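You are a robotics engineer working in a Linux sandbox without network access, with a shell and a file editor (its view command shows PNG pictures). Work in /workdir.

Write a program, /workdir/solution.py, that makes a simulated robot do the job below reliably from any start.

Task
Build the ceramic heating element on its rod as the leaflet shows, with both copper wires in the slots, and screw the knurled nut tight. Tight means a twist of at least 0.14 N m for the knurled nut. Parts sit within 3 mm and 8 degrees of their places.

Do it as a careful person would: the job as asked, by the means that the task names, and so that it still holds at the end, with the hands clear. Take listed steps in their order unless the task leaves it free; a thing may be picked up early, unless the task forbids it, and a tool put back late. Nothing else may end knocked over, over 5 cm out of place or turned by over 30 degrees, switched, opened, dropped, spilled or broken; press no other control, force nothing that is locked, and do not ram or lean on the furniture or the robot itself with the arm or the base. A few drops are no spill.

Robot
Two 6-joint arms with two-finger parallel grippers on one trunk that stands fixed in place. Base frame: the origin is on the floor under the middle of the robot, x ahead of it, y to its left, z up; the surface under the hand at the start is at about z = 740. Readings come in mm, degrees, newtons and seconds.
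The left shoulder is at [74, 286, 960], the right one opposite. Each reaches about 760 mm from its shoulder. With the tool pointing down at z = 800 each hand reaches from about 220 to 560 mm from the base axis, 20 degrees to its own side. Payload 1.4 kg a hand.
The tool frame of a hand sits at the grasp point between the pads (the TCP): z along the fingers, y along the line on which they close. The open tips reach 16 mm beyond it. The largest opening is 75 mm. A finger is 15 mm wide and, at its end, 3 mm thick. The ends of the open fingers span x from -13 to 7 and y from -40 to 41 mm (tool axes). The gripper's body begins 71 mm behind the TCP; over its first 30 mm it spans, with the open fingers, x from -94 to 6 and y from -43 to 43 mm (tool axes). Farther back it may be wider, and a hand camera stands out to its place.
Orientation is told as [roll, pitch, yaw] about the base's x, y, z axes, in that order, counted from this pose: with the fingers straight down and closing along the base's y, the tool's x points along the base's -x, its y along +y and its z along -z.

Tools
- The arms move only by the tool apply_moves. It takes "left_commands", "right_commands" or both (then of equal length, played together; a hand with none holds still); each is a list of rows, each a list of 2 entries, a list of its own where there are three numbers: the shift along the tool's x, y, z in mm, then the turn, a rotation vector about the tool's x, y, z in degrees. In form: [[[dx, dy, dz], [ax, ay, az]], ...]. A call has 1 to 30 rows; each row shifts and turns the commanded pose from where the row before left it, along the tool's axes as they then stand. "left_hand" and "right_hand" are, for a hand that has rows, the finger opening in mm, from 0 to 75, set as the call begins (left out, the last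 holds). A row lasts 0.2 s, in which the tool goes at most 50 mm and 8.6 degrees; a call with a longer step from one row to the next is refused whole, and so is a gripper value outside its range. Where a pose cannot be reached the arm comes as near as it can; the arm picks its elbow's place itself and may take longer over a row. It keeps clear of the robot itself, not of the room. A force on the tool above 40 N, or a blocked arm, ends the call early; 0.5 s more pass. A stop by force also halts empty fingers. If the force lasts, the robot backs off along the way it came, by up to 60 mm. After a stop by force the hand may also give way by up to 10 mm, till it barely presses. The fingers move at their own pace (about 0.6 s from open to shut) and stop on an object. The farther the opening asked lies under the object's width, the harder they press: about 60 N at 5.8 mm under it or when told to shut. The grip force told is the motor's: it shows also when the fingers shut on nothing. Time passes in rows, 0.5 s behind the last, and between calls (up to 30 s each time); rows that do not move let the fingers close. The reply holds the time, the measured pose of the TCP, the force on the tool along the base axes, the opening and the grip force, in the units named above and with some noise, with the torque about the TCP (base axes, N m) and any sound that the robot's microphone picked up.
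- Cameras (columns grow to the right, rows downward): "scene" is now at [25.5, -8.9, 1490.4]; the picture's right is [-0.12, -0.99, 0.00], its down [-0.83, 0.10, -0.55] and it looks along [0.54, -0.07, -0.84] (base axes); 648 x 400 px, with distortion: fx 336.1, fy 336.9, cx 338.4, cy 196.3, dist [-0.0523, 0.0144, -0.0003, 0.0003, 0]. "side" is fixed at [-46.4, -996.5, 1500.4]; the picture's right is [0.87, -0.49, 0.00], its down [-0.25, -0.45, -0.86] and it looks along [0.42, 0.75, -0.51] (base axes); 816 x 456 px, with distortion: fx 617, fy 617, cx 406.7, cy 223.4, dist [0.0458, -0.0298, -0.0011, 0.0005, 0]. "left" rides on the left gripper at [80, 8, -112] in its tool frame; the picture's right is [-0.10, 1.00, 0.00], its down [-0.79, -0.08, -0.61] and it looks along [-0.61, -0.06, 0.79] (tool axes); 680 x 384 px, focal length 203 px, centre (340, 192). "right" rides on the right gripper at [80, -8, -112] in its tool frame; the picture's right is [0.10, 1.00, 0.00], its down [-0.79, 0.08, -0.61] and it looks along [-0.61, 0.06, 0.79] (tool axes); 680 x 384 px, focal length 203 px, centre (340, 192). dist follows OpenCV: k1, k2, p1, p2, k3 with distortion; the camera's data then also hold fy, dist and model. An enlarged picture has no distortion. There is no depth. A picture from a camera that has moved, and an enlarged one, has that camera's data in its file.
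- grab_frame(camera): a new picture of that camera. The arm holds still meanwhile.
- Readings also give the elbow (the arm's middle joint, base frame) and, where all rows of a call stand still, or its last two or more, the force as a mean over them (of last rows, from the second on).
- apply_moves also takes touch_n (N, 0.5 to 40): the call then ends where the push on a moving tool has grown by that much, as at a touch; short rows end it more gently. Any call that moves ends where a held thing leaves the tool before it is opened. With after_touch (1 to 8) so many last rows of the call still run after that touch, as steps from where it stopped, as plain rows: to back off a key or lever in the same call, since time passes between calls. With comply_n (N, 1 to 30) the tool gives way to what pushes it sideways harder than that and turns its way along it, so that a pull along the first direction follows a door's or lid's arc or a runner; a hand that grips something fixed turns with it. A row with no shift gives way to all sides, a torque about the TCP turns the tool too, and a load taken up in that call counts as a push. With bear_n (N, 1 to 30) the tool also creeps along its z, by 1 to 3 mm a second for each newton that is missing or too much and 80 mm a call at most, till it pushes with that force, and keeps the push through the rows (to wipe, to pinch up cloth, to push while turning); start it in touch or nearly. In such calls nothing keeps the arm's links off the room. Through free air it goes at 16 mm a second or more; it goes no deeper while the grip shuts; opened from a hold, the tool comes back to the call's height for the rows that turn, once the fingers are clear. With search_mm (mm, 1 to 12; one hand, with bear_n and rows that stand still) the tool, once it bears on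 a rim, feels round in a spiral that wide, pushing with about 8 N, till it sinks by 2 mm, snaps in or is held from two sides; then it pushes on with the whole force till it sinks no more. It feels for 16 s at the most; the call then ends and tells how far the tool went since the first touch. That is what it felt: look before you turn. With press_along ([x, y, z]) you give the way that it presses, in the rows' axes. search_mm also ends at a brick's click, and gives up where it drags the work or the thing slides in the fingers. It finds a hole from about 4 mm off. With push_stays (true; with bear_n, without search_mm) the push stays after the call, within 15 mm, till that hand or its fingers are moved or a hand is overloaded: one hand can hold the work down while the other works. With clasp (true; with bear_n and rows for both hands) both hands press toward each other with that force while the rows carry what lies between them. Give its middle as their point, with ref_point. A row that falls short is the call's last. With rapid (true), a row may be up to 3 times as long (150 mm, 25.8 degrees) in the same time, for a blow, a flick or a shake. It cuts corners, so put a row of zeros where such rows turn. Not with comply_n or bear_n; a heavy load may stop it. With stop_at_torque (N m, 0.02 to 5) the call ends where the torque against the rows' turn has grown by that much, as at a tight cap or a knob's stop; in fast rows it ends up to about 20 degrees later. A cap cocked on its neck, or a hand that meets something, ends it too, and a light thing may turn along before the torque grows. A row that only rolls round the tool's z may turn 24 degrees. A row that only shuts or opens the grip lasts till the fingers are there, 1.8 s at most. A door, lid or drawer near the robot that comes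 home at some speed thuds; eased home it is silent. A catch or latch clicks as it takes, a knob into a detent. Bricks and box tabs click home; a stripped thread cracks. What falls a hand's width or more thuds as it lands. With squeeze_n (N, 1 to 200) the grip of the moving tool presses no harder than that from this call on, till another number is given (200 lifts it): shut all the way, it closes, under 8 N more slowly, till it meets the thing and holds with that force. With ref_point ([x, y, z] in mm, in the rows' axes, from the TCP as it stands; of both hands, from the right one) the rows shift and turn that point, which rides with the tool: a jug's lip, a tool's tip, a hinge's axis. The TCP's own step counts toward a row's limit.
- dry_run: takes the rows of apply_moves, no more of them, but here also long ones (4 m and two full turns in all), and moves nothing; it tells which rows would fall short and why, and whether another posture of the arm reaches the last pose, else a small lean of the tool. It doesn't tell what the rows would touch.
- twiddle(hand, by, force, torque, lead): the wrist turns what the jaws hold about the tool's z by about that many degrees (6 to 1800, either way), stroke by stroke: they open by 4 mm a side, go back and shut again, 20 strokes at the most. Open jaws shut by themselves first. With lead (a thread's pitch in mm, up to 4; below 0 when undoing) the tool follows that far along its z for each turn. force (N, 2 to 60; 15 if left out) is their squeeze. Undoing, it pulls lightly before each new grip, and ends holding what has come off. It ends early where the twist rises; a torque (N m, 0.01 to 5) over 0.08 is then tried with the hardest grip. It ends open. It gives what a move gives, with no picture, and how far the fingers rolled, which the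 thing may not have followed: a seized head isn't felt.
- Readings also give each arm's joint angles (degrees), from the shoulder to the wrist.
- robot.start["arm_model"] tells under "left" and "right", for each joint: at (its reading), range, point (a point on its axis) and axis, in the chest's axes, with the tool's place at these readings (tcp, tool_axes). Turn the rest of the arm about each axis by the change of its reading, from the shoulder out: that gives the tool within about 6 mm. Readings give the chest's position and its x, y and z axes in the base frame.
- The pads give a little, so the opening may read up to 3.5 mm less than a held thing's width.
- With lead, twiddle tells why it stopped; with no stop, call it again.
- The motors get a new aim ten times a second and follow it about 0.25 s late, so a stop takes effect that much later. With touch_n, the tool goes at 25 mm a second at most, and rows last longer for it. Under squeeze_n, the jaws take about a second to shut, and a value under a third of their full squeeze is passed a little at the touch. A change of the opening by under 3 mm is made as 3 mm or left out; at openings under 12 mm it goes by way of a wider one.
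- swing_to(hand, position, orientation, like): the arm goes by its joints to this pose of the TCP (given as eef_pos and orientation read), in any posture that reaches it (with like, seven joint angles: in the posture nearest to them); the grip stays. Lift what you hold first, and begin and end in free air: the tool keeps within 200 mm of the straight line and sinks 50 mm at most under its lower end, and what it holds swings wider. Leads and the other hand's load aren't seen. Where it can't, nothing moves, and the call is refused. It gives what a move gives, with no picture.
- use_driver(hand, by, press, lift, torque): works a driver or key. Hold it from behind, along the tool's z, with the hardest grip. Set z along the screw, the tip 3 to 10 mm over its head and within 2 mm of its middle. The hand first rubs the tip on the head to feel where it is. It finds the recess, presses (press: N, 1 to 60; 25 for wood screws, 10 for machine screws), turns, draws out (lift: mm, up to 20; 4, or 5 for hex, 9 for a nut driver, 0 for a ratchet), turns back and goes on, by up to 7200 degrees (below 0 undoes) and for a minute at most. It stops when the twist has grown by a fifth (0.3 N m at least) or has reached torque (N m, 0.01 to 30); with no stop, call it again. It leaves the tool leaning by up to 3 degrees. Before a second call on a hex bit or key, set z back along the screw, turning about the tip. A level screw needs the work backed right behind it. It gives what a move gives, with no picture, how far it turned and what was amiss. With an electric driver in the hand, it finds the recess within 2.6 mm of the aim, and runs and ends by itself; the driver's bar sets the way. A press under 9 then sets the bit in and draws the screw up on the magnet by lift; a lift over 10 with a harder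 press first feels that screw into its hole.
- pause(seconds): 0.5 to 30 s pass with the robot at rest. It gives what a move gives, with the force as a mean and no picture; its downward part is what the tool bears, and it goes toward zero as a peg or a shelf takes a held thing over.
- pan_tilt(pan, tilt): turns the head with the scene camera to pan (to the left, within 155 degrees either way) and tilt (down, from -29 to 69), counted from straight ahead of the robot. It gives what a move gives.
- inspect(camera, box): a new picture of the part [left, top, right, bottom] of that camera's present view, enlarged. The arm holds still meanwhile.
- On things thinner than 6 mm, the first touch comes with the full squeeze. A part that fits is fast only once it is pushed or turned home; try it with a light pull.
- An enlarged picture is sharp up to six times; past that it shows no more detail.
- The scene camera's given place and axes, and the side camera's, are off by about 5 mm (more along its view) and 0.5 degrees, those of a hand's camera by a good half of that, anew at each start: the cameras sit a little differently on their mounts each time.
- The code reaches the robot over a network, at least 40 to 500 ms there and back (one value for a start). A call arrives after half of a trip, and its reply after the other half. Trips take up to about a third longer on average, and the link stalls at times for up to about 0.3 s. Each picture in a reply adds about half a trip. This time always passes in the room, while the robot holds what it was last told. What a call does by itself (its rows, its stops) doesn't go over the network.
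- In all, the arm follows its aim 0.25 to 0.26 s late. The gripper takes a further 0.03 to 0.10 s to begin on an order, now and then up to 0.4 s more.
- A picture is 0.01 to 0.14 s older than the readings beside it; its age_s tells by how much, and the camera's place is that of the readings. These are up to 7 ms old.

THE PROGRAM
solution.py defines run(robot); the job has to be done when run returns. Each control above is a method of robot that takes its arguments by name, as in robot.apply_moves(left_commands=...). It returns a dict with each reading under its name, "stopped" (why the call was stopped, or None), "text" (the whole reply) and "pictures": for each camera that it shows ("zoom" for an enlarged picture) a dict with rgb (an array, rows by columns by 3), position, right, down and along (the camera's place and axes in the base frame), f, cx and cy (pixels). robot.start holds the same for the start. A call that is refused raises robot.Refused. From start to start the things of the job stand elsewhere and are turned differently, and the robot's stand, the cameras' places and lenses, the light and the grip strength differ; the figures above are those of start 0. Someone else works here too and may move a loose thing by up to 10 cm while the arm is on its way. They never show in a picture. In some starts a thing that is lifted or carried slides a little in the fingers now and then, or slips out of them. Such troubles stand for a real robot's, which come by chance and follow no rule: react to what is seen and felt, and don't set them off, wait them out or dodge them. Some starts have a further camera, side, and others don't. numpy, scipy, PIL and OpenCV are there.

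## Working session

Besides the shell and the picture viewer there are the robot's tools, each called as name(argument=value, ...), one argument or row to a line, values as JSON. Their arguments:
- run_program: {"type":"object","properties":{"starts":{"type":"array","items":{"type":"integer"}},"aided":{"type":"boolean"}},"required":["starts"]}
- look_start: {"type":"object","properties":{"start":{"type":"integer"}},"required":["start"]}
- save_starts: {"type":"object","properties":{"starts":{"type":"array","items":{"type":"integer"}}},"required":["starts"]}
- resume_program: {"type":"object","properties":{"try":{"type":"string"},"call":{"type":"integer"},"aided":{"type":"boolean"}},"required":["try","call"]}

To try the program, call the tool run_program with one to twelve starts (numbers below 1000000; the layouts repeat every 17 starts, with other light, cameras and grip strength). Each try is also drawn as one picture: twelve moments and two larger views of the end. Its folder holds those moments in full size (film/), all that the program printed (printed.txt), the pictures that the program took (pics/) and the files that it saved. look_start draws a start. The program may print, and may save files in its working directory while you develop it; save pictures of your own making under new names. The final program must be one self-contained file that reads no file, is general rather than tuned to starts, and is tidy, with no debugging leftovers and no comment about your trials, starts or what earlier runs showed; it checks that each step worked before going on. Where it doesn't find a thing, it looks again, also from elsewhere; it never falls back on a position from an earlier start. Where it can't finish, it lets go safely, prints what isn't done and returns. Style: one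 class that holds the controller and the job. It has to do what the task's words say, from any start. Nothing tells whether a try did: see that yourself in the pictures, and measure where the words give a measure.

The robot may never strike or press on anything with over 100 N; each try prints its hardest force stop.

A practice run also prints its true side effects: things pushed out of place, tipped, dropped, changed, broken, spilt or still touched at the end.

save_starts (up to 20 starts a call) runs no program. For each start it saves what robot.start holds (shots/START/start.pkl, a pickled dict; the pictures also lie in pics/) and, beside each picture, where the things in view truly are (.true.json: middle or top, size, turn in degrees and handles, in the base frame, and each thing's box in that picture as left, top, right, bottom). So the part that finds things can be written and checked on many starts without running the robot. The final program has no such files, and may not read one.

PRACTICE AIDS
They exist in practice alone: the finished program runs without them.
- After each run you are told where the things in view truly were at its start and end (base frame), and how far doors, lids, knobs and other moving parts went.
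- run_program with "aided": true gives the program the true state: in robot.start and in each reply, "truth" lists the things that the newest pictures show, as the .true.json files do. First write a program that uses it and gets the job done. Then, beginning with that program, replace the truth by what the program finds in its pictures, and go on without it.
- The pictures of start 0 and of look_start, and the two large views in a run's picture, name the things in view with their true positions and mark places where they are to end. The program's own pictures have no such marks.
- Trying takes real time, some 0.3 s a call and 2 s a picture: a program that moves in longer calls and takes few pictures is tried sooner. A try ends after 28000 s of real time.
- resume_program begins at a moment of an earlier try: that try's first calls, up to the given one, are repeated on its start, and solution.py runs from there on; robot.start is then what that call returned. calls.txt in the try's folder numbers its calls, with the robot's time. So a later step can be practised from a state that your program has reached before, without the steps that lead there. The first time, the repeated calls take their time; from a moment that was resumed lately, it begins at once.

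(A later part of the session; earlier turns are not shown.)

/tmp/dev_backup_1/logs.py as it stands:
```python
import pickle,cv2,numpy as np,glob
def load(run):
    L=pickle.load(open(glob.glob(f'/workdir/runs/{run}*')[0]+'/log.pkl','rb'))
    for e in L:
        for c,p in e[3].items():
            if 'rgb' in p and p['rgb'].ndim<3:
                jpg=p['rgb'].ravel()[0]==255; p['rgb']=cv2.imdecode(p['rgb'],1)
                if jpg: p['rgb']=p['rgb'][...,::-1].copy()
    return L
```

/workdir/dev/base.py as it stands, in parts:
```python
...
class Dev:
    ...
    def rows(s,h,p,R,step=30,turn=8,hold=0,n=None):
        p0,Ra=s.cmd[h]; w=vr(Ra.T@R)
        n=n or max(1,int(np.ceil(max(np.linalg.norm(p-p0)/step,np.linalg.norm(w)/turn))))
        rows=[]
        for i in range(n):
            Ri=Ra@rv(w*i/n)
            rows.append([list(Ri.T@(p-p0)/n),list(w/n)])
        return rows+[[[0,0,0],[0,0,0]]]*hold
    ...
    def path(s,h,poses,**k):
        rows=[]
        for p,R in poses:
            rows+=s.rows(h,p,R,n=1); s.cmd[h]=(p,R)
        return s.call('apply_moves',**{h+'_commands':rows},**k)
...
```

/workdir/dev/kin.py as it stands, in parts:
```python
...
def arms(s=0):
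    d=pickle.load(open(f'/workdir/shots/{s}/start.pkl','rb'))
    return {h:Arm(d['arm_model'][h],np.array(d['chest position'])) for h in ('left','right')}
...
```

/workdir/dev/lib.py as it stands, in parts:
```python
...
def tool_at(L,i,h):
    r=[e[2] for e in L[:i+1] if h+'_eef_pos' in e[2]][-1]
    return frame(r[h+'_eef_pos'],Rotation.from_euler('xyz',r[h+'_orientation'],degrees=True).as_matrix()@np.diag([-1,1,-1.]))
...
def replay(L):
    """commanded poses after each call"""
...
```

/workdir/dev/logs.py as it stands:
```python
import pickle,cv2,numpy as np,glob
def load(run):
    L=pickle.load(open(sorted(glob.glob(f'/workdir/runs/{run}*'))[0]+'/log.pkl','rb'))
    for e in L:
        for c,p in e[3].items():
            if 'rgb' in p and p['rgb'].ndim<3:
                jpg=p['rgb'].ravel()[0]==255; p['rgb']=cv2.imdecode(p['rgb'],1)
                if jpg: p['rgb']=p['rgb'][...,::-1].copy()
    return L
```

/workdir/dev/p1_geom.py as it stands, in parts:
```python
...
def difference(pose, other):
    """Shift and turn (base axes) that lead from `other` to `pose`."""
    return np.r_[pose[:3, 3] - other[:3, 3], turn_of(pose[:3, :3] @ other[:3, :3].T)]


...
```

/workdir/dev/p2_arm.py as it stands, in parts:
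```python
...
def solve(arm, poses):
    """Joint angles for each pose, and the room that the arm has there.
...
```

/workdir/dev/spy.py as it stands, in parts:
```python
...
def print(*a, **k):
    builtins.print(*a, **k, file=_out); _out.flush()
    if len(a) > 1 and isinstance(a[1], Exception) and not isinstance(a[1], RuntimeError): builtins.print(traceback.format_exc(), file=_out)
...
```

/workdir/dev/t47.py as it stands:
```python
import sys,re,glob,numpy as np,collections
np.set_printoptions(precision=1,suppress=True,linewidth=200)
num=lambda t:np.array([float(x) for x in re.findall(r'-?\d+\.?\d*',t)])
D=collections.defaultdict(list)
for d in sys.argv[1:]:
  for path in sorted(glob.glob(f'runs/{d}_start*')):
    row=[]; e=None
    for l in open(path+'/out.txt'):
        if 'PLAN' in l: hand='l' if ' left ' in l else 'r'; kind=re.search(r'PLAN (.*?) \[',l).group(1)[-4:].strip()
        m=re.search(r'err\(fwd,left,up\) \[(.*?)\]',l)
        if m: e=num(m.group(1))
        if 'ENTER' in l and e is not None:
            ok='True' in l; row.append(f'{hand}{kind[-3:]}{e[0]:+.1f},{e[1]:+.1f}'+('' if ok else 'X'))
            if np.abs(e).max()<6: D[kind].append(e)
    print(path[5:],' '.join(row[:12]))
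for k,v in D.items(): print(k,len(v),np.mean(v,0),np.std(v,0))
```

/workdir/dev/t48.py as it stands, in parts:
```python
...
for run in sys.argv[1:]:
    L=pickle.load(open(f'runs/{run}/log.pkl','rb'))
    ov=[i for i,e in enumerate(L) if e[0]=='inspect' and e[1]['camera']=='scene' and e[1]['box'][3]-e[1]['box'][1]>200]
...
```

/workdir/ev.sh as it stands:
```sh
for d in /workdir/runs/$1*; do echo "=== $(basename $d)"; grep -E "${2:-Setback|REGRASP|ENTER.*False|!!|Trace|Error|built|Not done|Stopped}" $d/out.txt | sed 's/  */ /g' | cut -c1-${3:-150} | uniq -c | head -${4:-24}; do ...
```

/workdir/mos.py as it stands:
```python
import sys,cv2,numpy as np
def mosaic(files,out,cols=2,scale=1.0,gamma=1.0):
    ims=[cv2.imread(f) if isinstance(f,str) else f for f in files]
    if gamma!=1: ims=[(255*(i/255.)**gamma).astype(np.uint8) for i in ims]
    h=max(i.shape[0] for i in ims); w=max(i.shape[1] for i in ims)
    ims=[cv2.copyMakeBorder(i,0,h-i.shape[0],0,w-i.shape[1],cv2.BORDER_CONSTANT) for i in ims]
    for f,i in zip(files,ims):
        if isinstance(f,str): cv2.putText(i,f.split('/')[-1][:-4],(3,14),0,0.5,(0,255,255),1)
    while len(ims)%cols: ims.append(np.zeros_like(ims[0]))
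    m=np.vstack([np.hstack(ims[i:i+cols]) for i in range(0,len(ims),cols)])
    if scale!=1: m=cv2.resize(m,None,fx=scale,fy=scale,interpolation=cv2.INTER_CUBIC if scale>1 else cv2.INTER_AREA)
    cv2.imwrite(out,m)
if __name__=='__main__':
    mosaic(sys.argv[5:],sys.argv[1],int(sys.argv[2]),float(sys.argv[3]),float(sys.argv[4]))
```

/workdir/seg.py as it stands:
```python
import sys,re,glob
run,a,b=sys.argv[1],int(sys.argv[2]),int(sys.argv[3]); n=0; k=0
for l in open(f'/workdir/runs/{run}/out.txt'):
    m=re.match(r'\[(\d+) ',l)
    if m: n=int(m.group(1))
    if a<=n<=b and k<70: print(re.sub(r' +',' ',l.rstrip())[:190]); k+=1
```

```bash
cd /workdir; cat > dev/chk.py <<'E'
import sys,glob,pickle,re,numpy as np
for d in sorted(glob.glob('/workdir/runs/'+sys.argv[1]+'*')):
    L=pickle.load(open(d+'/log.pkl','rb')); last={}; shirt=[]
    for i,e in enumerate(L):
        T=e[2].get('truth',[])
        for n in {t['name'] for t in T}: last[n]=[t for t in T if t['name']==n]
        for t in T:
            if t['name']=='blue t-shirt' and (not shirt or shirt[-1][1]!=t['centre']): shirt.append((i,t['centre']))
    txt=open(d+'/out.txt').read(); h=last['element head'][0]
    print(d.split('/')[-1],'head yaw',h['yaw'],[(n[-4:],int(t['centre'][2]),t['tilt'])+((int((t['yaw']-h['yaw']+90)%180-90),) if n[0] in 'cw' else ()) for n in ('cold spacer','wound bobbin','end disc','thick washer','knurled nut') for t in last[n]].__repr__().replace("'",'').replace(', ',','),re.findall(r'TWIST (\S+)',txt)[-1:], [(i,(np.array(c)-shirt[0][1]).tolist()) for i,c in shirt[1:4]])
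E
python3 dev/chk.py 027; sh ev.sh 027 'Setback|REGRASP|ENTER.*False|!!|Trace|Error|Not done|Stopped|twist load [^-]|twist load -[12]' 130
```

```text
027_start204 head yaw -91.0 [(acer,789,0,2),(bbin,814,0,-1),(bbin,842,0,0),(bbin,870,180,0),(disc,890,0),(sher,898,0),( nut,908,0)] ['0.36'] []
027_start205 head yaw -91.0 [(acer,789,0,-2),(bbin,814,0,0),(bbin,870,0,0),(bbin,842,0,0),(disc,890,0),(sher,898,0),( nut,908,0)] ['0.51'] []
027_start206 head yaw -91.0 [(acer,789,0,0),(bbin,842,0,0),(bbin,814,0,0),(bbin,870,0,-2),(disc,890,0),(sher,898,0),( nut,908,0)] ['0.37'] [(180, [-1.0, 0.0, 0.0])]
027_start208 head yaw -91.0 [(acer,789,0,-1),(bbin,870,0,1),(bbin,842,0,1),(bbin,814,0,0),(disc,890,0),(sher,898,0),( nut,908,0)] ['0.34'] []
027_start209 head yaw -91.0 [(acer,789,0,0),(bbin,814,0,0),(bbin,870,0,0),(bbin,842,0,0),(disc,890,0),(sher,898,0),( nut,908,0)] ['0.4'] []
027_start210 head yaw -91.0 [(acer,789,0,0),(bbin,814,0,0),(bbin,870,0,2),(bbin,842,0,-1),(disc,890,0),(sher,898,0),( nut,908,0)] ['0.32'] [(216, [0.0, 1.0, -1.0])]
027_start214 head yaw -91.0 [(acer,789,0,5),(bbin,870,0,-1),(bbin,814,0,-1),(bbin,842,0,-1),(disc,890,0),(sher,898,0),( nut,908,0)] ['0.51'] []
027_start216 head yaw -91.0 [(acer,789,0,-2),(bbin,814,0,0),(bbin,842,0,-1),(bbin,870,0,-2),(disc,890,0),(sher,898,0),( nut,908,0)] ['0.49'] []
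027_start217 head yaw -91.0 [(acer,789,0,0),(bbin,842,0,2),(bbin,814,0,0),(bbin,870,0,5),(disc,890,0),(sher,898,0),( nut,908,0)] ['0.43'] []
027_start218 head yaw -91.0 [(acer,789,0,1),(bbin,842,0,1),(bbin,814,0,1),(bbin,870,0,0),(disc,890,0),(sher,898,0),( nut,908,0)] ['0.6'] []
027_start219 head yaw -91.0 [(acer,789,0,1),(bbin,814,0,3),(bbin,842,0,4),(bbin,870,0,4),(disc,890,0),(sher,898,0),( nut,908,0)] ['0.31'] []
027_start220 head yaw -91.0 [(acer,789,0,1),(bbin,842,0,-1),(bbin,814,0,-1),(bbin,870,0,-3),(disc,890,0),(sher,898,0),( nut,908,0)] ['0.48'] [(331, [0.0, 1.0, -1.0]), (332, [0.0, 1.0, -2.0]), (334, [0.0, 1.0, -3.0])]
=== 027_start204
      1 [133 227s] PLAN wound bobbin [ 688. -136. 758.] right REGRASP yaw 20 lean 46 cost 15.4 [ 4. -0. 12.] 1.2
      1 [230 384s] ENTER end disc False [-2.7 5.5 0.5]
=== 027_start205
=== 027_start206
=== 027_start208
      1  !! stopped 207 apply_moves stopped in row 1 (left hand): the held thing left the tool; the commanded pose is now the measured one
      1 Setback: the thick washer is not in the fingers
      1 Setback: the hand does not get to the knurled nut
=== 027_start209
      1  !! stopped 69 apply_moves stopped in row 6 (left hand): the held thing left the tool; the commanded pose is now the measured one
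      1  !! sound 69 heard: thud
      1 Setback: stopped in row 6 (left hand): the held thing left the tool; the commanded pose is now the measured one
      1 [159 349s] PLAN wound bobbin [525. 288. 754.] left REGRASP yaw 0 lean 0 cost 7.0 [ 3. 0. 10.] 5.2
      1 [325 701s] ENTER knurled nut False [-2.7 -3.6 -8. ]
=== 027_start210
      1 [147 408s] PLAN wound bobbin [506. 290. 754.] left REGRASP yaw 0 lean 0 cost 7.0 [ 3. 0. 10.] 3.6
=== 027_start214
      1 [134 246s] PLAN wound bobbin [496. 277. 761.] left REGRASP yaw 0 lean 0 cost 7.0 [ 3. 0. 10.] 5.9
=== 027_start216
      1 Setback: the hand does not get to the wound bobbin
      1 Setback: the wound bobbin is not where it was
      1 [245 487s] PLAN wound bobbin [516. 405. 758.] left REGRASP yaw -5 lean 42 cost 14.6 [ 3. 0. 10.] 3.9
=== 027_start217
=== 027_start218
      1 [139 298s] PLAN wound bobbin [569. 291. 754.] left REGRASP yaw 52 lean 24 cost 7.0 [ 3. 0. 10.] 3.6
=== 027_start219
      1  !! stopped 66 apply_moves stopped in row 5 (left hand): the held thing left the tool; the commanded pose is now the measured one
      1 Setback: stopped in row 5 (left hand): the held thing left the tool; the commanded pose is now the measured one
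=== 027_start220
      1 [24 45s] PLAN cold spacer [663. 30. 759.] left REGRASP yaw -25 lean 50 cost 9.5 [ 4. 0. 12.] 2.6
      1 [173 298s] PLAN wound bobbin [471. 252. 754.] left REGRASP yaw 57 lean 24 cost 7.0 [ 3. -0. 10.] 5.2
      1 Setback: the wound bobbin is not where it was
      1 [198 319s] PLAN wound bobbin [532. 254. 754.] left REGRASP yaw 77 lean 24 cost 7.0 [ 3. 0. 10.] 4.6
```

```bash
cd /workdir && for d in runs/027*; do grep TWIST $d/out.txt | tail -2 | sed 's/0\././g; s/, / /g' | cut -c1-170; done; grep -h "hardest" runs/027*/printed.txt | sort | uniq -c | head -3
```

```text
[493 786s] TWIST .04 friction .035 [-.01 .04 .03 .02 .03 .07 .03 .03 .08 .0 .07 .03 .06 .04 .03 .06 .01 .05 .02 .03 .02 .07 .03 .04 .08]
[506 800s] TWIST .36 friction .035 [-.04 .08 .13 .14 .13 .2 .18 .23 .39]
[479 788s] TWIST .16 friction .04 [-.03 .05 .02 .02 .05 .04 .04 .03 .02 .03 .01 .01 .0 .0 .03 .04 .05 .0 .08 .06 .13 .13 .15 .16 .2]
[488 799s] TWIST .51 friction .04 [-.02 .05 .25 .25 .55]
[485 829s] TWIST .2 friction .05 [-.03 .03 .02 .03 .03 .03 .01 .06 .06 .02 .06 .01 .05 -.01 .02 .0 -.01 .03 .04 .03 .07 .12 .1 .22 .25]
[495 839s] TWIST .37 friction .05 [.01 .13 .19 .19 .25 .42]
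[505 889s] TWIST .04 friction .05 [-.01 .01 .07 .04 .01 .04 .08 .05 .05 .03 .04 .06 .04 .03 .04 .04 .05 .03 .05 .06 .02 .03 .09 .06 .05]
[517 902s] TWIST .34 friction .05 [-.02 .06 .13 .19 .21 .27 .19 .39]
[535 1110s] TWIST .11 friction .04 [-.01 .03 .03 .04 .07 .04 .02 .04 .04 .05 .04 .0 .02 .03 .05 .04 .03 .05 .02 .03 .05 .1 .12 .07 .15]
[545 1125s] TWIST .4 friction .04 [-.11 .05 .16 .13 .18 .44]
[518 1125s] TWIST .05 friction .04 [-.03 .02 .02 .05 .03 .05 .01 -.01 .02 .01 .06 .03 .03 .04 .01 .09 .02 .04 .03 .02 .07 .01 .03 .04 .07]
[533 1147s] TWIST .32 friction .04 [-.07 .06 .01 .1 .12 .1 .12 .2 .23 .27 .36]
[494 816s] TWIST .02 friction .05 [-.02 .02 .02 .07 .03 .05 .02 .03 .02 .03 .06 .04 .02 .02 .04 .02 .03 .01 .03 .01 .03 .02 .02 .01 .03]
[520 842s] TWIST .51 friction .05 [.01 -.01 .0 .02 .04 .0 .04 .01 .04 .06 .02 .01 .03 .06 .1 .12 .16 .15 .19 .22 .25 .56]
[607 1171s] TWIST .02 friction .05 [-.03 .06 .06 .04 .02 .04 .06 .01 .07 .03 .04 .06 .02 .04 .06 .0 .05 .03 .05 .02 .06 .02 .07 .04 .01]
[625 1196s] TWIST .49 friction .05 [.0 .04 .01 .0 .05 .05 .11 .07 .15 .17 .2 .19 .29 .54]
[465 869s] TWIST .06 friction .02 [.01 .02 .04 .01 .0 .05 .02 .04 .05 -.02 .01 .04 .05 .03 .06 .08 .02 .04 .02 .05 .0 -.01 .01 .03 .01]
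[481 886s] TWIST .43 friction .02 [-.02 .02 .06 .04 .09 .08 .15 .19 .22 .27 .21 .45]
[472 966s] TWIST .6 friction .05 [-.03 -.01 .03 .02 .06 .05 .07 .09 .19 .18 .2 .29 .31 .65]
[491 807s] TWIST .04 friction .03 [.02 .01 .01 .05 .05 .06 .02 .0 .01 .07 .07 .02 .05 .02 .02 .03 .04 .05 .05 .03 .03 .04 .03 .03 .01]
[506 822s] TWIST .31 friction .03 [.01 .03 .04 .08 .13 .14 .14 .15 .25 .23 .34]
[580 966s] TWIST .05 friction .04 [.0 .03 .0 .03 .06 .03 .05 .01 .06 .02 .04 .03 .03 .09 .03 .01 -.01 .07 .04 .02 .05 .01 .04 .03 .05]
[594 980s] TWIST .48 friction .04 [-.02 .03 .09 .14 .14 .17 .21 .23 .23 .52]
```

```bash
cd /workdir && python3 seg.py 027_start204 210 231 | sed 's/  */ /g' | cut -c1-170; echo; python3 seg.py 027_start208 195 215 | sed 's/  */ /g' | cut -c1-170; grep -n -B14 "does not get to" runs/027_start208/out.txt runs/027_start216/out.txt -h | sed 's/  */ /g' | cut -c1-170
```

```text
[212 355s] sight r d disc 8 sc 0.72 ag 0.69 [-1.6 1.7 0.4 -0.2 -0. 0. ] grip [1.4 1.5 8.5] gap 34.4 [(544, -309, 811, -89, 1)]
[214 358s] sight r d disc 8 sc 0.75 ag 0.70 [-0. 0. -0. -0. 0.1 0. ] grip [1.4 1.5 8.5] gap 34.4 [(520, -106, 960, -70, 2)]
[215 358s] rod fit 0.6 [-2.3 5. -1.9 0.1 3.1 0.9]
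[217 363s] settle 1 True [ 0.8 -0.4 -1.8 0. 0.3 0.1]
[218 363s] sight r d disc 8 sc 0.75 ag 0.69 [-0. -0. 0. -0. -0.1 0. ] grip [1.4 1.5 8.5] gap 34.4 [(519, -100, 929, -69, 1)]
[219 363s] rod fit 0.56 [ 2.4 5.6 -3.9 -0.3 2.2 0.1]
[220 363s] rod fit 0.64 [ 2.6 5.7 -3.1 -0.1 1.9 0.1]
[220 363s] tip moved [0.3 0.1 0.8] az 25 err(fwd,left,up) [-2.9 -0.2 1.1] (520, -100, 833, -89, 0)
[224 378s] settle 4 True [ 0.3 0.4 0.7 0.1 -0. 0.1]
[226 380s] sight r d disc 8 sc 0.74 ag 0.66 [ 0.2 0.1 -0. -0.2 0.4 0. ] grip [1.3 1.5 8.6] gap 34.4 [(524, -99, 920, -70, 0)]
[228 382s] sight r d disc 8 sc 0.76 ag 0.68 [-0.1 -0. 0. -0.3 0.4 0. ] grip [1.3 1.6 8.5] gap 34.4 [(527, -98, 920, -70, 0)]
[230 384s] sight r d disc 8 sc 0.76 ag 0.69 [ 0.1 0. 0. -0.2 0.4 0. ] grip [1.3 1.5 8.6] gap 34.4 [(528, -97, 920, -70, 0)]
[230 384s] ENTER end disc False [-2.7 5.5 0.5]

[195 336s] ALIGN right [-1. 0.7 -0.7] [-8.7 5.6 -2.4]
[197 339s] SEAT end disc 0.57 off 1.6 [ 1. -0.2 1.2 -0.6 -0.7 -0. ] [(519, -1, 890, -114, 0)] [(520, 0, 833, -90, 0)]
[197 339s] STEP 5
[198 339s] PLAN thick washer [ 454. -106. 763.] left direct yaw -58 lean 46 cost 1.0 [ 3. 0. 10.] 1.4
[200 347s] sight l washer 30 sc 0.71 ag 0.65 [-8.3 -9.8 1.4 -4. -0. 0. ] grip [ 40. -13.3 46.7] gap 42.2 [(460, -110, 763, -90, 0)]
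[203 352s] sight l washer 6 sc 0.75 ag 0.73 [ 0.5 3.9 0.9 -0.1 -0. 0. ] grip [17.4 2.6 14.9] gap 42.2 [(460, -110, 763, -90, 0)]
[205 360s] settle 2 True [-0.5 0.4 -1.3 0.1 0. 0. ]
[206 360s] sight l washer 6 sc 0.76 ag 0.73 [ 0.2 1.2 -0. 0.1 0. -0. ] grip [2.2 0.4 8.6] gap 42.2 [(460, -110, 763, -90, 0)]
 !! stopped 207 apply_moves stopped in row 1 (left hand): the held thing left the tool; the commanded pose is now the measured one
Setback: the thick washer is not in the fingers
[213 372s] SEAT thick washer -0.06 off 26.9 [ 13.5 19.9 12. 4. -19.5 0.7] [(460, -110, 763, -79, 0)] [(520, 0, 833, -90, 0)]
[213 372s] STEP 5
151-[248 419s] lower [ 3.2 30. ] True [507.2 1. 916.1] lag 2.9 [0.2, -0.1, 0.3]
152-[250 421s] ALIGN right [-0.2 0.7 -0.4] [-8.9 6.2 -2.7]
153-[252 425s] SEAT thick washer 0.63 off 1.9 [ 1.4 -0.1 1.2 1.4 -4.6 0. ] [(520, -1, 898, -6, 0)] [(520, 0, 833, -90, 0)]
154-[252 425s] STEP 6
155-[253 425s] PLAN knurled nut [364. -28. 747.] left direct yaw 19 lean 46 cost 0.5 [ 5. 0. 13.] 0.7
156-[255 431s] sight l ed nut 30 sc 0.67 ag 0.69 [-3.2 -3.8 -6.9 -4.3 -1.7 0. ] grip [50.9 1.7 51.9] gap 46.0 [(370, -33, 747, 41, 0)]
157-[258 436s] sight l ed nut 6 sc 0.71 ag 0.70 [-1.7 4.5 1.3 -0.2 0.5 -0. ] grip [11.8 5.6 15.9] gap 46.0 [(370, -33, 747, 41, 0)]
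158-[265 461s] settle 7 False [ 5.7 -5.5 5.1 -0.5 -1.7 -0. ]
159-[266 461s] sight l ed nut 6 sc 0.73 ag 0.69 [-1.2 -0.5 -0.8 -0.1 0.3 -0. ] grip [12.5 7.9 12.7] gap 46.0 [(370, -33, 747, 41, 0)]
160-[273 487s] settle 7 False [ 7.8 -5.7 5.9 -0.6 -2.1 0.1]
161-[274 487s] sight l ed nut 6 sc 0.73 ag 0.67 [-1.3 -0.1 0. -0.1 0.4 -0. ] grip [13.4 8.9 10.9] gap 46.0 [(370, -33, 747, 41, 0)]
162-[281 512s] settle 7 False [ 6.7 -5.4 6. -0.3 -1.7 0.1]
163-[282 512s] sight l ed nut 6 sc 0.72 ag 0.69 [ 1. 0.1 -0.3 0.1 -0.3 0. ] grip [11.7 7.8 13.9] gap 46.0 [(370, -33, 747, 41, 0)]
164-[289 538s] settle 7 False [ 8.6 -5.9 6.1 -0.6 -1.8 0. ]
165:Setback: the hand does not get to the knurled nut
--
35-[58 98s] lower [72.3 30. ] True [527.4 75.5 822.2] lag 11.8 [0.4, 0.9, -1.1]
36-[60 101s] ALIGN right [-1. 4.5 -1. ] [ 14.2 -15.7 -7.9]
37-[62 105s] SEAT cold spacer 0.48 off 3.2 [ 1.9 1.8 1.9 -0.7 -0.5 -2. ] [(520, 99, 789, -91, 0)] [(520, 99, 833, -90, 0)]
38-[62 105s] STEP 1
39-[63 105s] PLAN wound bobbin [425. 185. 766.] left direct yaw 30 lean 46 cost 0.0 [ 3. 0. 10.] 4.2
40-[65 111s] sight l bobbin 30 sc 0.84 ag 0.74 [ 0.5 -1.5 -6.6 -3.1 -0.8 -0.5] grip [42. -2.3 46.8] gap 55.9 [(414, 196, 766, 95, 0)]
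41-[68 118s] sight l bobbin 6 sc 0.83 ag 0.74 [-0.5 3.4 0.9 -0. -0. 0.6] grip [16.6 5.6 15.1] gap 55.9 [(414, 196, 766, 95, 0)]
42-[75 145s] settle 7 False [12.2 0.1 7.2 0. -3.1 0.1]
43-[76 145s] sight l bobbin 6 sc 0.80 ag 0.73 [-1.1 -1.7 -0.5 -0.3 0.1 -1. ] grip [17.3 5.5 5.5] gap 55.9 [(414, 196, 766, 95, 0)]
44-[83 173s] settle 7 False [13. 0.6 7. 0.1 -3.2 0. ]
45-[84 173s] sight l bobbin 6 sc 0.82 ag 0.73 [-1. -1. -0. -0. -0. 0.3] grip [17. 5.7 4.6] gap 56.2 [(413, 195, 766, 95, 0)]
46-[91 200s] settle 7 False [13.8 -0. 6.6 0.1 -3.5 0. ]
47-[92 200s] sight l bobbin 6 sc 0.80 ag 0.73 [-1.1 -1.4 -0. -0. 0. -0.1] grip [17.1 6.1 3.9] gap 56.2 [(412, 194, 766, 95, 0)]
48-[99 228s] settle 7 False [14.5 -0.4 5.9 -0.1 -3.3 -0.1]
49:Setback: the hand does not get to the wound bobbin
```

```bash
cd /workdir && cat > /tmp/q.py <<'E'
import sys; sys.path.insert(0,'dev')
from lib import *
for run,idx in (('027_start208',[254,256,257,259,260,261,265,273,289]),('027_start216',[64,66,67,69,70,71,75,83,99])):
    L=pickle.load(open(f'runs/{run}/log.pkl','rb')); arms,rows=replay(L); a=arms['left']; print(a.limits.T)
    for i in idx:
        aim=rows[i]['left'][-1]; j,room=solve(a,aim); r=L[i][2]
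        print(i,'cmd',j[0].round(1),room.round(),'read',np.array(r['left_joint angles'])[a.used],'d',difference(tool_at(L,i,'left'),aim).round(1),r['left_force'])
    print([l for l in r['text'].split('\n') if not l.startswith(('left_','right_','chest','head','t:'))][:3])
E
python3 /tmp/q.py | cut -c1-260; python3 seg.py 027_start208 289 325 | grep -E "PLAN|settle" | cut -c1-150;  python3 seg.py 027_start216 99 260 | grep -E "PLAN|Setback|SURVEY" | cut -c1-200
```

```text
[[-148.  -88.    2.  -88.    2. -118.]
 [ 173.  118.  175.   88.  178.  118.]]
254 cmd [ 58.7  42.3  89.6  35.4 134.6  72.3] [43.] read [ 58.6  41.3  89.3  35.7 134.1  72.1] d [ 1.2 -3.   8.4 -1.  -0.  -0.1] [0.5, -0.1, 0.7]
256 cmd [ 59.   43.7  97.5  22.1 134.   72.9] [44.] read [ 58.9  42.9  97.2  22.2 134.   72.6] d [ 2.9 -2.8  7.7 -0.6 -0.5 -0.1] [0.5, 0.8, 0.0]
257 cmd [ 58.6  45.3  97.   20.8 133.9  72.6] [44.] read [ 58.7  45.1  96.9  21.3 134.   72.7] d [-0.4 -0.6  1.7  0.1  0.   0. ] [-1.0, 0.7, -0.8]
259 cmd [ 58.5  45.2  99.   18.8 133.3  72.5] [45.] read [ 58.6  44.9  98.5  17.8 134.4  72.8] d [ 6.1 -5.8  7.3 -1.1 -1.9  0.5] [-0.4, 0.3, 2.6]
260 cmd [ 58.5  45.2  99.4  19.4 132.6  72.3] [45.] read [ 58.6  44.7  98.6  18.3 134.   72.8] d [ 8.9 -8.1 10.8 -1.7 -2.5  0.7] [0.1, -0.6, 2.1]
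261 cmd [ 58.6  45.4  99.7  19.9 132.2  72.3] [46.] read [ 58.8  44.6  98.8  18.8 134.1  72.9] d [10.1 -9.6 14.  -2.  -3.2  0.8] [0.1, 0.7, 3.0]
265 cmd [ 58.7  46.4  99.3  20.2 132.2  71.8] [46.] read [ 58.8  45.1  98.1  18.4 134.6  72.4] d [ 13.7 -13.5  19.1  -2.9  -4.2   0.9] [-0.5, 0.0, 4.2]
273 cmd [ 58.7  46.4  99.3  20.2 131.9  71.6] [46.] read [ 58.8  45.1  98.3  17.9 134.6  72.3] d [ 15.8 -13.7  19.9  -3.1  -4.6   1.3] [-0.8, -0.7, 5.7]
289 cmd [ 58.8  46.4  99.3  20.2 131.9  71.6] [46.] read [ 58.6  45.3  97.8  18.4 134.2  72.3] d [ 16.6 -13.9  20.1  -3.1  -4.3   1.2] [0.0, 0.4, 4.9]
["left joints allow a turn about the tool's z of: [200.0, -40.0]"]
[[-148.  -88.    2.  -88.    2. -118.]
 [ 173.  118.  175.   88.  178.  118.]]
64 cmd [ 30.8  17.9 128.1   7.  128.8  50.9] [47.] read [ 30.4  17.4 128.1   7.2 128.1  50.4] d [ 0.4  1.1  2.1 -0.4  0.2 -0.2] [-0.1, 1.6, 0.3]
66 cmd [ 29.7  22.8 132.6  -4.9 126.1  50.5] [42.] read [ 30.   22.3 132.   -4.2 126.6  50.4] d [ 2.6 -1.6  5.5  0.2 -0.6 -0. ] [-0.2, 0.0, -0.1]
67 cmd [ 29.8  24.6 132.9  -7.  126.1  50.6] [42.] read [ 29.8  24.  132.8  -8.2 127.5  50. ] d [ 6.8  1.2  7.6  0.5 -2.   0.4] [0.0, 0.1, 0.8]
69 cmd [ 29.4  26.2 133.3  -7.6 125.2  51.2] [42.] read [ 29.5  24.9 133.   -9.7 128.   50.2] d [14.   0.8 15.9  0.9 -4.1  0.6] [-0.5, -0.3, 4.7]
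70 cmd [ 29.3  27.1 133.5  -7.8 124.3  51.3] [42.] read [ 29.4  25.4 132.7  -9.7 128.1  50.3] d [18.5  1.2 20.4  1.3 -5.1  1.1] [0.2, -0.9, 6.3]
71 cmd [ 29.1  27.4 133.8  -8.9 123.8  50.9] [41.] read [ 29.3  25.6 133.2 -11.2 127.9  49.8] d [19.3  1.6 21.8  1.4 -5.6  1.1] [-1.2, 0.8, 7.3]
75 cmd [ 29.   27.3 134.   -9.3 123.3  50.7] [41.] read [ 29.   25.7 133.3 -11.8 127.3  49.5] d [20.2  2.  21.2  1.5 -5.6  1.3] [0.5, 0.4, 5.7]
83 cmd [ 29.4  27.2 134.5 -10.5 121.9  49.8] [40.] read [ 29.   25.6 133.7 -12.7 126.7  48.5] d [21.   6.5 21.   2.1 -5.7  1.9] [1.1, 2.0, 4.4]
99 cmd [ 30.1  27.1 134.4  -9.9 122.1  50.9] [41.] read [ 29.6  25.9 133.6 -12.6 126.9  49.3] d [22.5  6.8 19.9  2.1 -5.8  1.8] [0.6, 2.0, 7.2]
["left joints allow a turn about the tool's z of: [180.0, -60.0]"]
[289 538s] settle 7 False [ 8.6 -5.9 6.1 -0.6 -1.8 0. ]
[305 547s] PLAN knurled nut [364. -28. 747.] right direct yaw -14 lean 46 cost 0.5 [ 5. -0. 13.] 0.7
[312 566s] settle 2 True [-0.9 -0.1 0.5 -0. 0.1 -0.1]
[323 588s] settle 3 True [-0.2 0.6 -1.7 -0.1 0.1 -0. ]
Setback: the hand does not get to the wound bobbin
[123 237s] SURVEY [('bbin', 414, 183, 766), ('sher', 471, -22, 763), (' nut', 457, -149, 759), ('bbin', 521, 397, 754), ('bbin', 534, 329, 766), ('disc', 563, -123, 767)]
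[124 237s] PLAN wound bobbin [534. 329. 766.] left direct yaw 69 lean 46 cost 0.0 [ 3. 0. 10.] 2.9
[169 355s] PLAN wound bobbin [414. 183. 766.] right direct yaw 56 lean 50 cost 0.5 [ 3. 0. 10.] 2.4
[207 437s] PLAN wound bobbin [521. 397. 754.] left direct yaw 84 lean 42 cost 0.5 [ 3. -0. 10.] 1.2
Setback: the wound bobbin is not where it was
```

```bash
cd /workdir && ls runs/027_start216/film runs/027_start208/film | tr '\n' ' '; ls runs/027_start216/pics | head -5
```

```text
runs/027_start208/film: 00_0s.png 01_38s.png 02_77s.png 03_113s.png 04_159s.png 05_227s.png 06_283s.png 07_401s.png 08_559s.png 09_688s.png 10_807s.png 11_909s.png  runs/027_start216/film: 00_0s.png 01_29s.png 02_82s.png 03_118s.png 04_196s.png 05_274s.png 06_428s.png 07_592s.png 08_734s.png 09_861s.png 10_1061s.png 11_1203s.png 000_left.json
000_left.png
000_right.json
000_right.png
000_scene.json
```

View /workdir/runs/027_start216/film/04_196s.png

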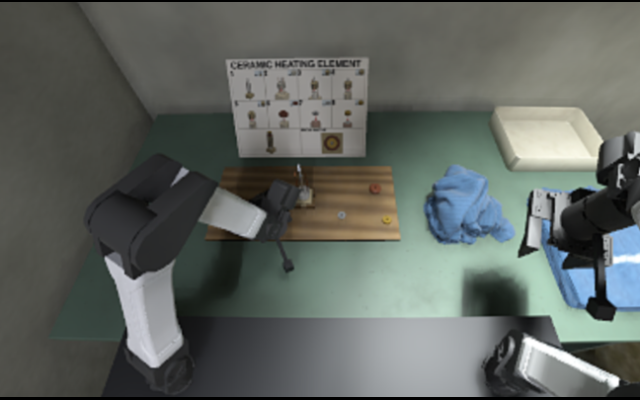

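```bash
cd /workdir && cat > /tmp/q.py <<'E'
import sys; sys.path.insert(0,'dev')
from lib import *
for run,idx in (('027_start208',range(261,290)),('027_start216',range(70,100))):
    L=pickle.load(open(f'runs/{run}/log.pkl','rb'))
    F=np.mean([L[i][2]['left_force'] for i in idx if L[i][0]=='apply_moves'],0); M=np.mean([L[i][2]['left_moment'] for i in idx if L[i][0]=='apply_moves'],0)
    T=tool_at(L,idx[-1],'left'); r=np.cross(F,M)/(F@F)*1000
    print(F,M,'r',r,'abs',T[:3,3]+r,'tool',T[:3,:3].T@r,T[:3,3])
E
python3 /tmp/q.py; python3 mos.py pics/m1.png 2 1 1 runs/027_start216/v0065*.jpg runs/027_start216/v0092*.jpg runs/027_start208/v0255*.jpg runs/027_start208/v0282*.jpg
```

```text
[ 0.07 -0.16  4.8 ] [-0.08 -0.06  0.  ] r [ 12.97 -17.14  -0.77] abs [386.17 -65.64 770.13] tool [ -2.59 -20.21   6.89] [373.2 -48.5 770.9]
[0.8  1.53 5.94] [ 0.17  0.12 -0.03] r [-19.62  26.96  -4.29] abs [405.18 204.26 778.81] tool [ 3.85 33.33 -2.17] [424.8 177.3 783.1]
```

View /workdir/pics/m1.png

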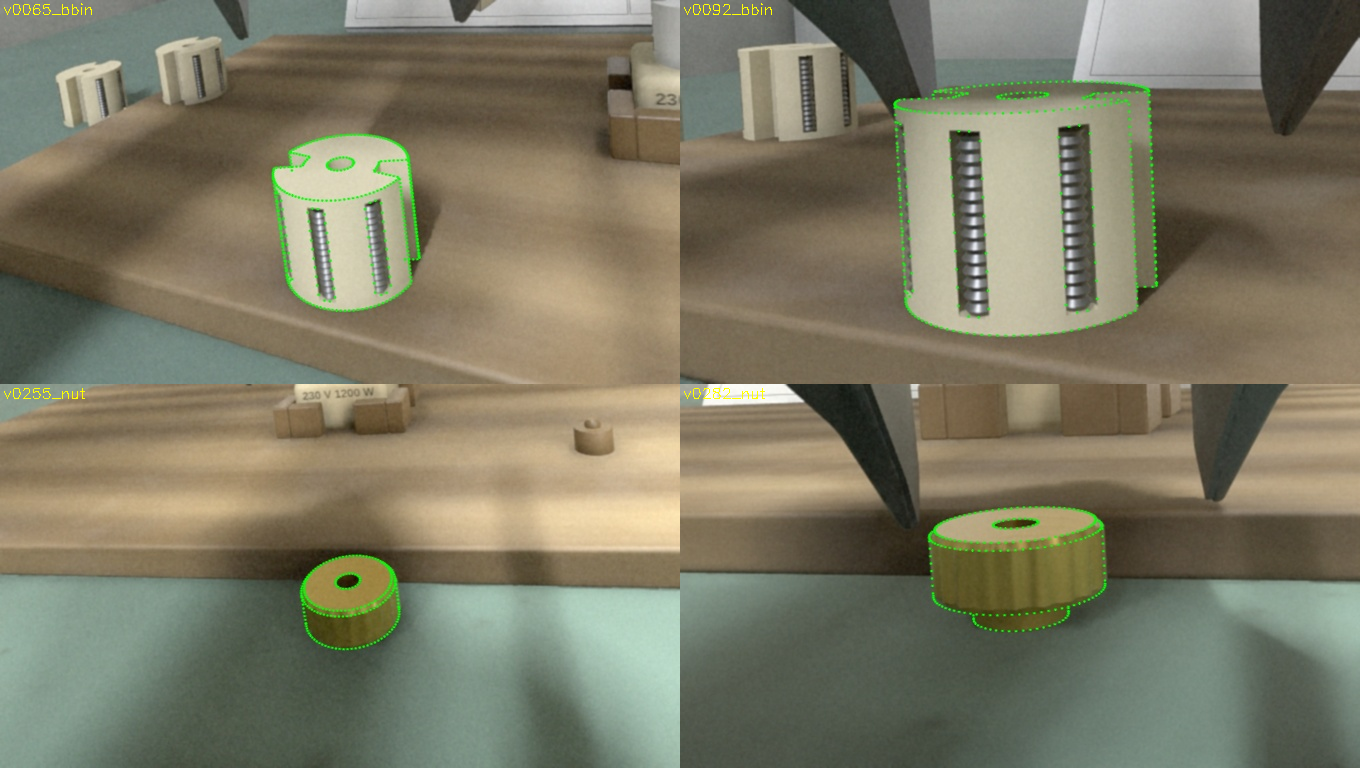

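```bash
cd /workdir && cat > /tmp/q.py <<'E'
import re,glob,numpy as np
for d in sorted(glob.glob('runs/027*')):
    G={'l':[],'r':[]}; prev=None
    for line in open(d+'/out.txt'):
        m=re.match(r'\[(\d+) \d+s\] sight (\w) (.{6}) (\d+) sc (\S+) .*grip \[(.*?)\] gap',line)
        if not m: continue
        g=np.array(list(map(float,m[6].split())))
        if m[4]=='8' and prev and prev[0]=='6': G[m[2]].append('%s %.1f (%.1f,%.1f)'%(m[3][-3:],g[1],*(g-prev[1])[[0,2]]))
        prev=(m[4],g)
    print(d[-3:],'L',' '.join(G['l']),'| R',' '.join(G['r']))
E
python3 /tmp/q.py; python3 dev/t47.py 027 2>&1 | tail -22 | cut -c1-200; python3 - <<'E'
import pickle
L=pickle.load(open('/workdir/runs/027_start208/log.pkl','rb'))
for i in (205,207,208,209): r=L[i][2]; print(i,r['left_eef_pos'],r['left_finger_gap'],r['left_finger_force'],r['left_force'])
E
python3 seg.py 027_start208 213 232 | sed 's/  */ /g' | cut -c1-170 | grep -v found; python3 mos.py pics/m1.png 2 1 1 runs/027_start208/v0206*.jpg runs/027_start204/v0218*.jpg runs/027_start204/v0219*.jpg runs/027_start204/v0220*.jpg
```

```text
204 L cer -2.8 (-0.6,-0.6) bin -2.8 (-0.3,-0.1) | R bin 1.6 (0.3,-0.1) bin 1.6 (0.4,0.3) bin 1.5 (0.0,0.1) isc 1.5 (0.9,-1.3) her 1.5 (0.0,-0.1) nut 1.6 (-0.2,0.0)
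205 L cer -2.7 (0.2,-0.3) bin -2.7 (0.5,-0.3) bin -2.7 (0.3,0.0) | R bin 0.2 (0.1,-0.2) isc 0.3 (0.8,-0.3) her 0.2 (0.0,0.0) nut 0.1 (0.4,-0.5)
206 L  | R cer 2.1 (-0.1,-0.2) bin 2.1 (1.0,-0.1) bin 2.0 (-0.2,0.0) bin 2.0 (0.2,-0.3) isc 2.0 (-0.1,0.0) her 2.0 (-0.5,-0.4) nut 2.2 (-0.2,0.2)
208 L bin 0.2 (0.2,-0.1) bin 0.0 (0.2,-0.1) | R cer -1.7 (0.2,-0.2) bin -1.6 (0.6,-0.4) isc -1.7 (0.0,0.0) her -1.7 (-0.4,-0.1) nut -1.6 (-0.3,0.7)
209 L bin -3.1 (0.0,0.0) bin -3.0 (0.1,0.0) bin -3.0 (1.0,-0.5) bin -3.0 (0.0,0.2) bin -2.9 (0.0,-0.3) her -3.1 (0.7,0.3) | R cer 1.5 (0.1,-0.2) isc 1.5 (-0.3,0.4) nut 1.4 (-1.5,0.5)
210 L cer -1.9 (0.2,-0.1) bin -1.9 (-0.2,0.2) bin -2.0 (-0.1,0.0) bin -2.0 (0.2,-0.1) | R bin -0.4 (0.1,-0.1) isc -0.3 (0.1,0.7) her -0.1 (0.0,0.0) nut -0.3 (0.2,-0.2)
214 L cer -1.6 (-0.1,0.1) bin -1.5 (-0.1,0.0) bin -1.5 (0.1,0.0) bin -1.6 (-0.2,0.8) bin -1.5 (0.1,-0.1) her -1.5 (-0.1,-0.2) nut -1.4 (-1.4,1.5) | R isc 4.4 (-0.1,-0.2)
216 L bin -7.9 (-0.6,-0.1) bin -7.9 (-0.3,-0.4) bin -7.8 (0.0,-0.1) nut -7.8 (1.2,-1.0) | R cer 1.0 (-0.1,0.4) bin 0.8 (0.0,-0.2) isc 1.0 (-0.4,0.1) her 0.7 (0.0,-0.1)
217 L bin -2.1 (-0.7,0.4) bin -3.1 (0.0,0.1) her -3.0 (-0.1,-0.3) | R cer -0.0 (0.5,-0.3) bin 0.0 (-0.7,-0.6) isc -0.1 (-0.4,0.3) nut -0.1 (0.0,-0.3)
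218 L cer -2.6 (-0.3,-0.1) bin -2.6 (0.1,-0.1) bin -2.6 (0.7,0.2) bin -2.7 (0.2,-0.1) bin -2.5 (0.2,-0.2) | R isc 3.4 (-0.3,0.6) her 3.5 (0.7,0.1) nut 3.3 (-0.5,-0.4)
219 L cer 1.0 (0.1,-0.2) bin 1.0 (-0.1,0.0) bin 0.9 (-0.1,-0.4) | R bin 3.3 (0.3,-0.5) isc 3.5 (-0.5,0.9) her 3.2 (0.1,-0.2) nut 3.3 (-0.5,0.7)
220 L cer -2.9 (-0.9,0.9) cer -2.9 (0.6,-0.4) bin -2.9 (0.2,-0.3) bin -2.9 (0.1,-0.1) bin -2.9 (-0.1,0.0) bin -2.9 (0.3,-0.1) | R isc -0.1 (-0.3,0.4) her -0.0 (0.1,0.0) nut -0.3 (-0.9,-2.4)
027_start204 lcer+1.4,+0.1 rbin-1.1,+0.6 lbin+0.2,-0.0 rbin+0.1,+1.0 risc-2.9,-0.2X risc-2.5,-0.2 rher+0.5,+0.1 rnut+0.7,+0.9
027_start205 lcer+0.8,+0.4 lbin+2.2,-0.3 rbin-0.2,-0.6 lbin+0.4,-0.6 risc-0.1,-0.2 rher+2.1,-0.7 rnut+1.3,+0.1
027_start206 rcer+0.2,+0.1 rbin+0.5,-0.2 rbin-0.0,-0.1 rbin+0.8,-0.3 risc+0.4,+0.1 rher-1.3,+0.1 rnut+0.8,+0.1
027_start208 rcer+0.3,+0.0 lbin+1.6,+0.0 lbin+0.1,+0.4 rbin+0.6,+0.5 risc+1.5,+0.3 rher+0.5,+0.5 rnut+2.0,+0.3
027_start209 rcer+1.1,+0.2 lbin+1.7,-0.3 lbin+0.2,+0.2 lbin+0.7,+0.3 risc-0.8,+0.5 lher+0.1,+0.2 rnut+0.0,-0.7X rnut+0.2,+0.4
027_start210 lcer-1.0,-0.0 rbin+0.3,+0.1 lbin-1.3,+0.0 lbin+0.3,-0.1 risc+0.1,+0.7 rher+0.6,+0.3 rnut+1.5,-0.1
027_start214 lcer-0.6,+0.0 lbin+0.5,-0.5 lbin-0.5,-0.5 lbin-0.4,-0.4 risc-0.9,+0.3 lher-0.1,+0.3 lnut+1.6,-0.8
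027_start216 rcer+2.0,+0.3 lbin+0.3,+0.0 rbin-0.6,-0.2 lbin+0.4,-0.2 risc-0.6,-0.1 rher+1.5,-0.6 lnut-0.1,+0.2
027_start217 rcer-0.1,+0.3 rbin+0.3,+0.8 lbin+0.4,+0.3 lbin-0.1,+0.2 risc+1.1,+0.2 lher-0.3,+0.1 rnut+1.6,+0.1
027_start218 lcer+0.5,+0.1 lbin+2.5,-0.2 lbin+0.1,+0.3 lbin+0.1,+0.2 risc-0.2,+0.1 rher+1.6,-0.4 rnut+1.8,+0.5
027_start219 lcer-0.2,+0.3 rbin+0.4,+0.5 lbin+0.1,-0.6 lbin-0.8,+0.2 risc-0.3,+0.4 rher+0.6,+0.0 rnut+0.4,-0.5
027_start220 lcer-0.7,-0.3 lbin+0.9,-0.7 lbin+0.3,-0.8 lbin-0.3,-0.9 risc-0.0,-0.1 rher+0.4,-0.9 rnut-1.8,+0.2
acer 12 [ 0.3  0.1 -0.1] [0.9 0.2 0.7]
bbin 36 [ 0.3 -0.1 -0. ] [0.8 0.4 0.5]
disc 13 [-0.4  0.1  0.1] [1.2 0.3 0.5]
sher 12 [ 0.5 -0.1 -0.2] [0.9 0.4 0.3]
nut 13 [ 0.8  0.1 -0.2] [1.  0.5 0.4]
205 [456.0, -120.1, 784.3] 42.2 0.2 [-1.3, -0.2, 0.3]
207 [458.7, -122.9, 788.7] 0.0 0.0 [1.0, -0.2, 0.7]
208 [455.4, -120.3, 831.8] 0.0 0.1 [0.6, -0.4, -1.3]
209 [455.4, -120.3, 831.7] 0.0 0.0 [-0.3, 0.4, -0.6]
[213 372s] SEAT thick washer -0.06 off 26.9 [ 13.5 19.9 12. 4. -19.5 0.7] [(460, -110, 763, -79, 0)] [(520, 0, 833, -90, 0)]
[213 372s] STEP 5
[222 372s] SURVEY [(' nut', 364, -28, 747), ('sher', 453, -105, 763)]
[223 372s] PLAN thick washer [ 453. -105. 763.] right direct yaw -29 lean 46 cost 1.0 [ 3. 0. 10.] 1.1
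[225 380s] sight r washer 30 sc 0.69 ag 0.67 [-5.8 1.8 -2.3 -0.3 1.3 0. ] grip [40.2 -0.5 37.9] gap 42.2 [(460, -110, 763, -79, 0)]
[228 385s] sight r washer 6 sc 0.67 ag 0.64 [ 1.4 -0.8 -0. -0.2 0.1 0. ] grip [ 7. -0.7 14.5] gap 42.2 [(460, -110, 763, -79, 0)]
[229 388s] settle 1 True [ 0.5 -0.5 -0.1 0.2 0. -0.3]
[230 388s] sight r washer 6 sc 0.72 ag 0.67 [ 0.7 -0.4 0. 0.1 0. -0. ] grip [ 3.3 -0.2 10. ] gap 42.2 [(460, -110, 763, -79, 0)]
```

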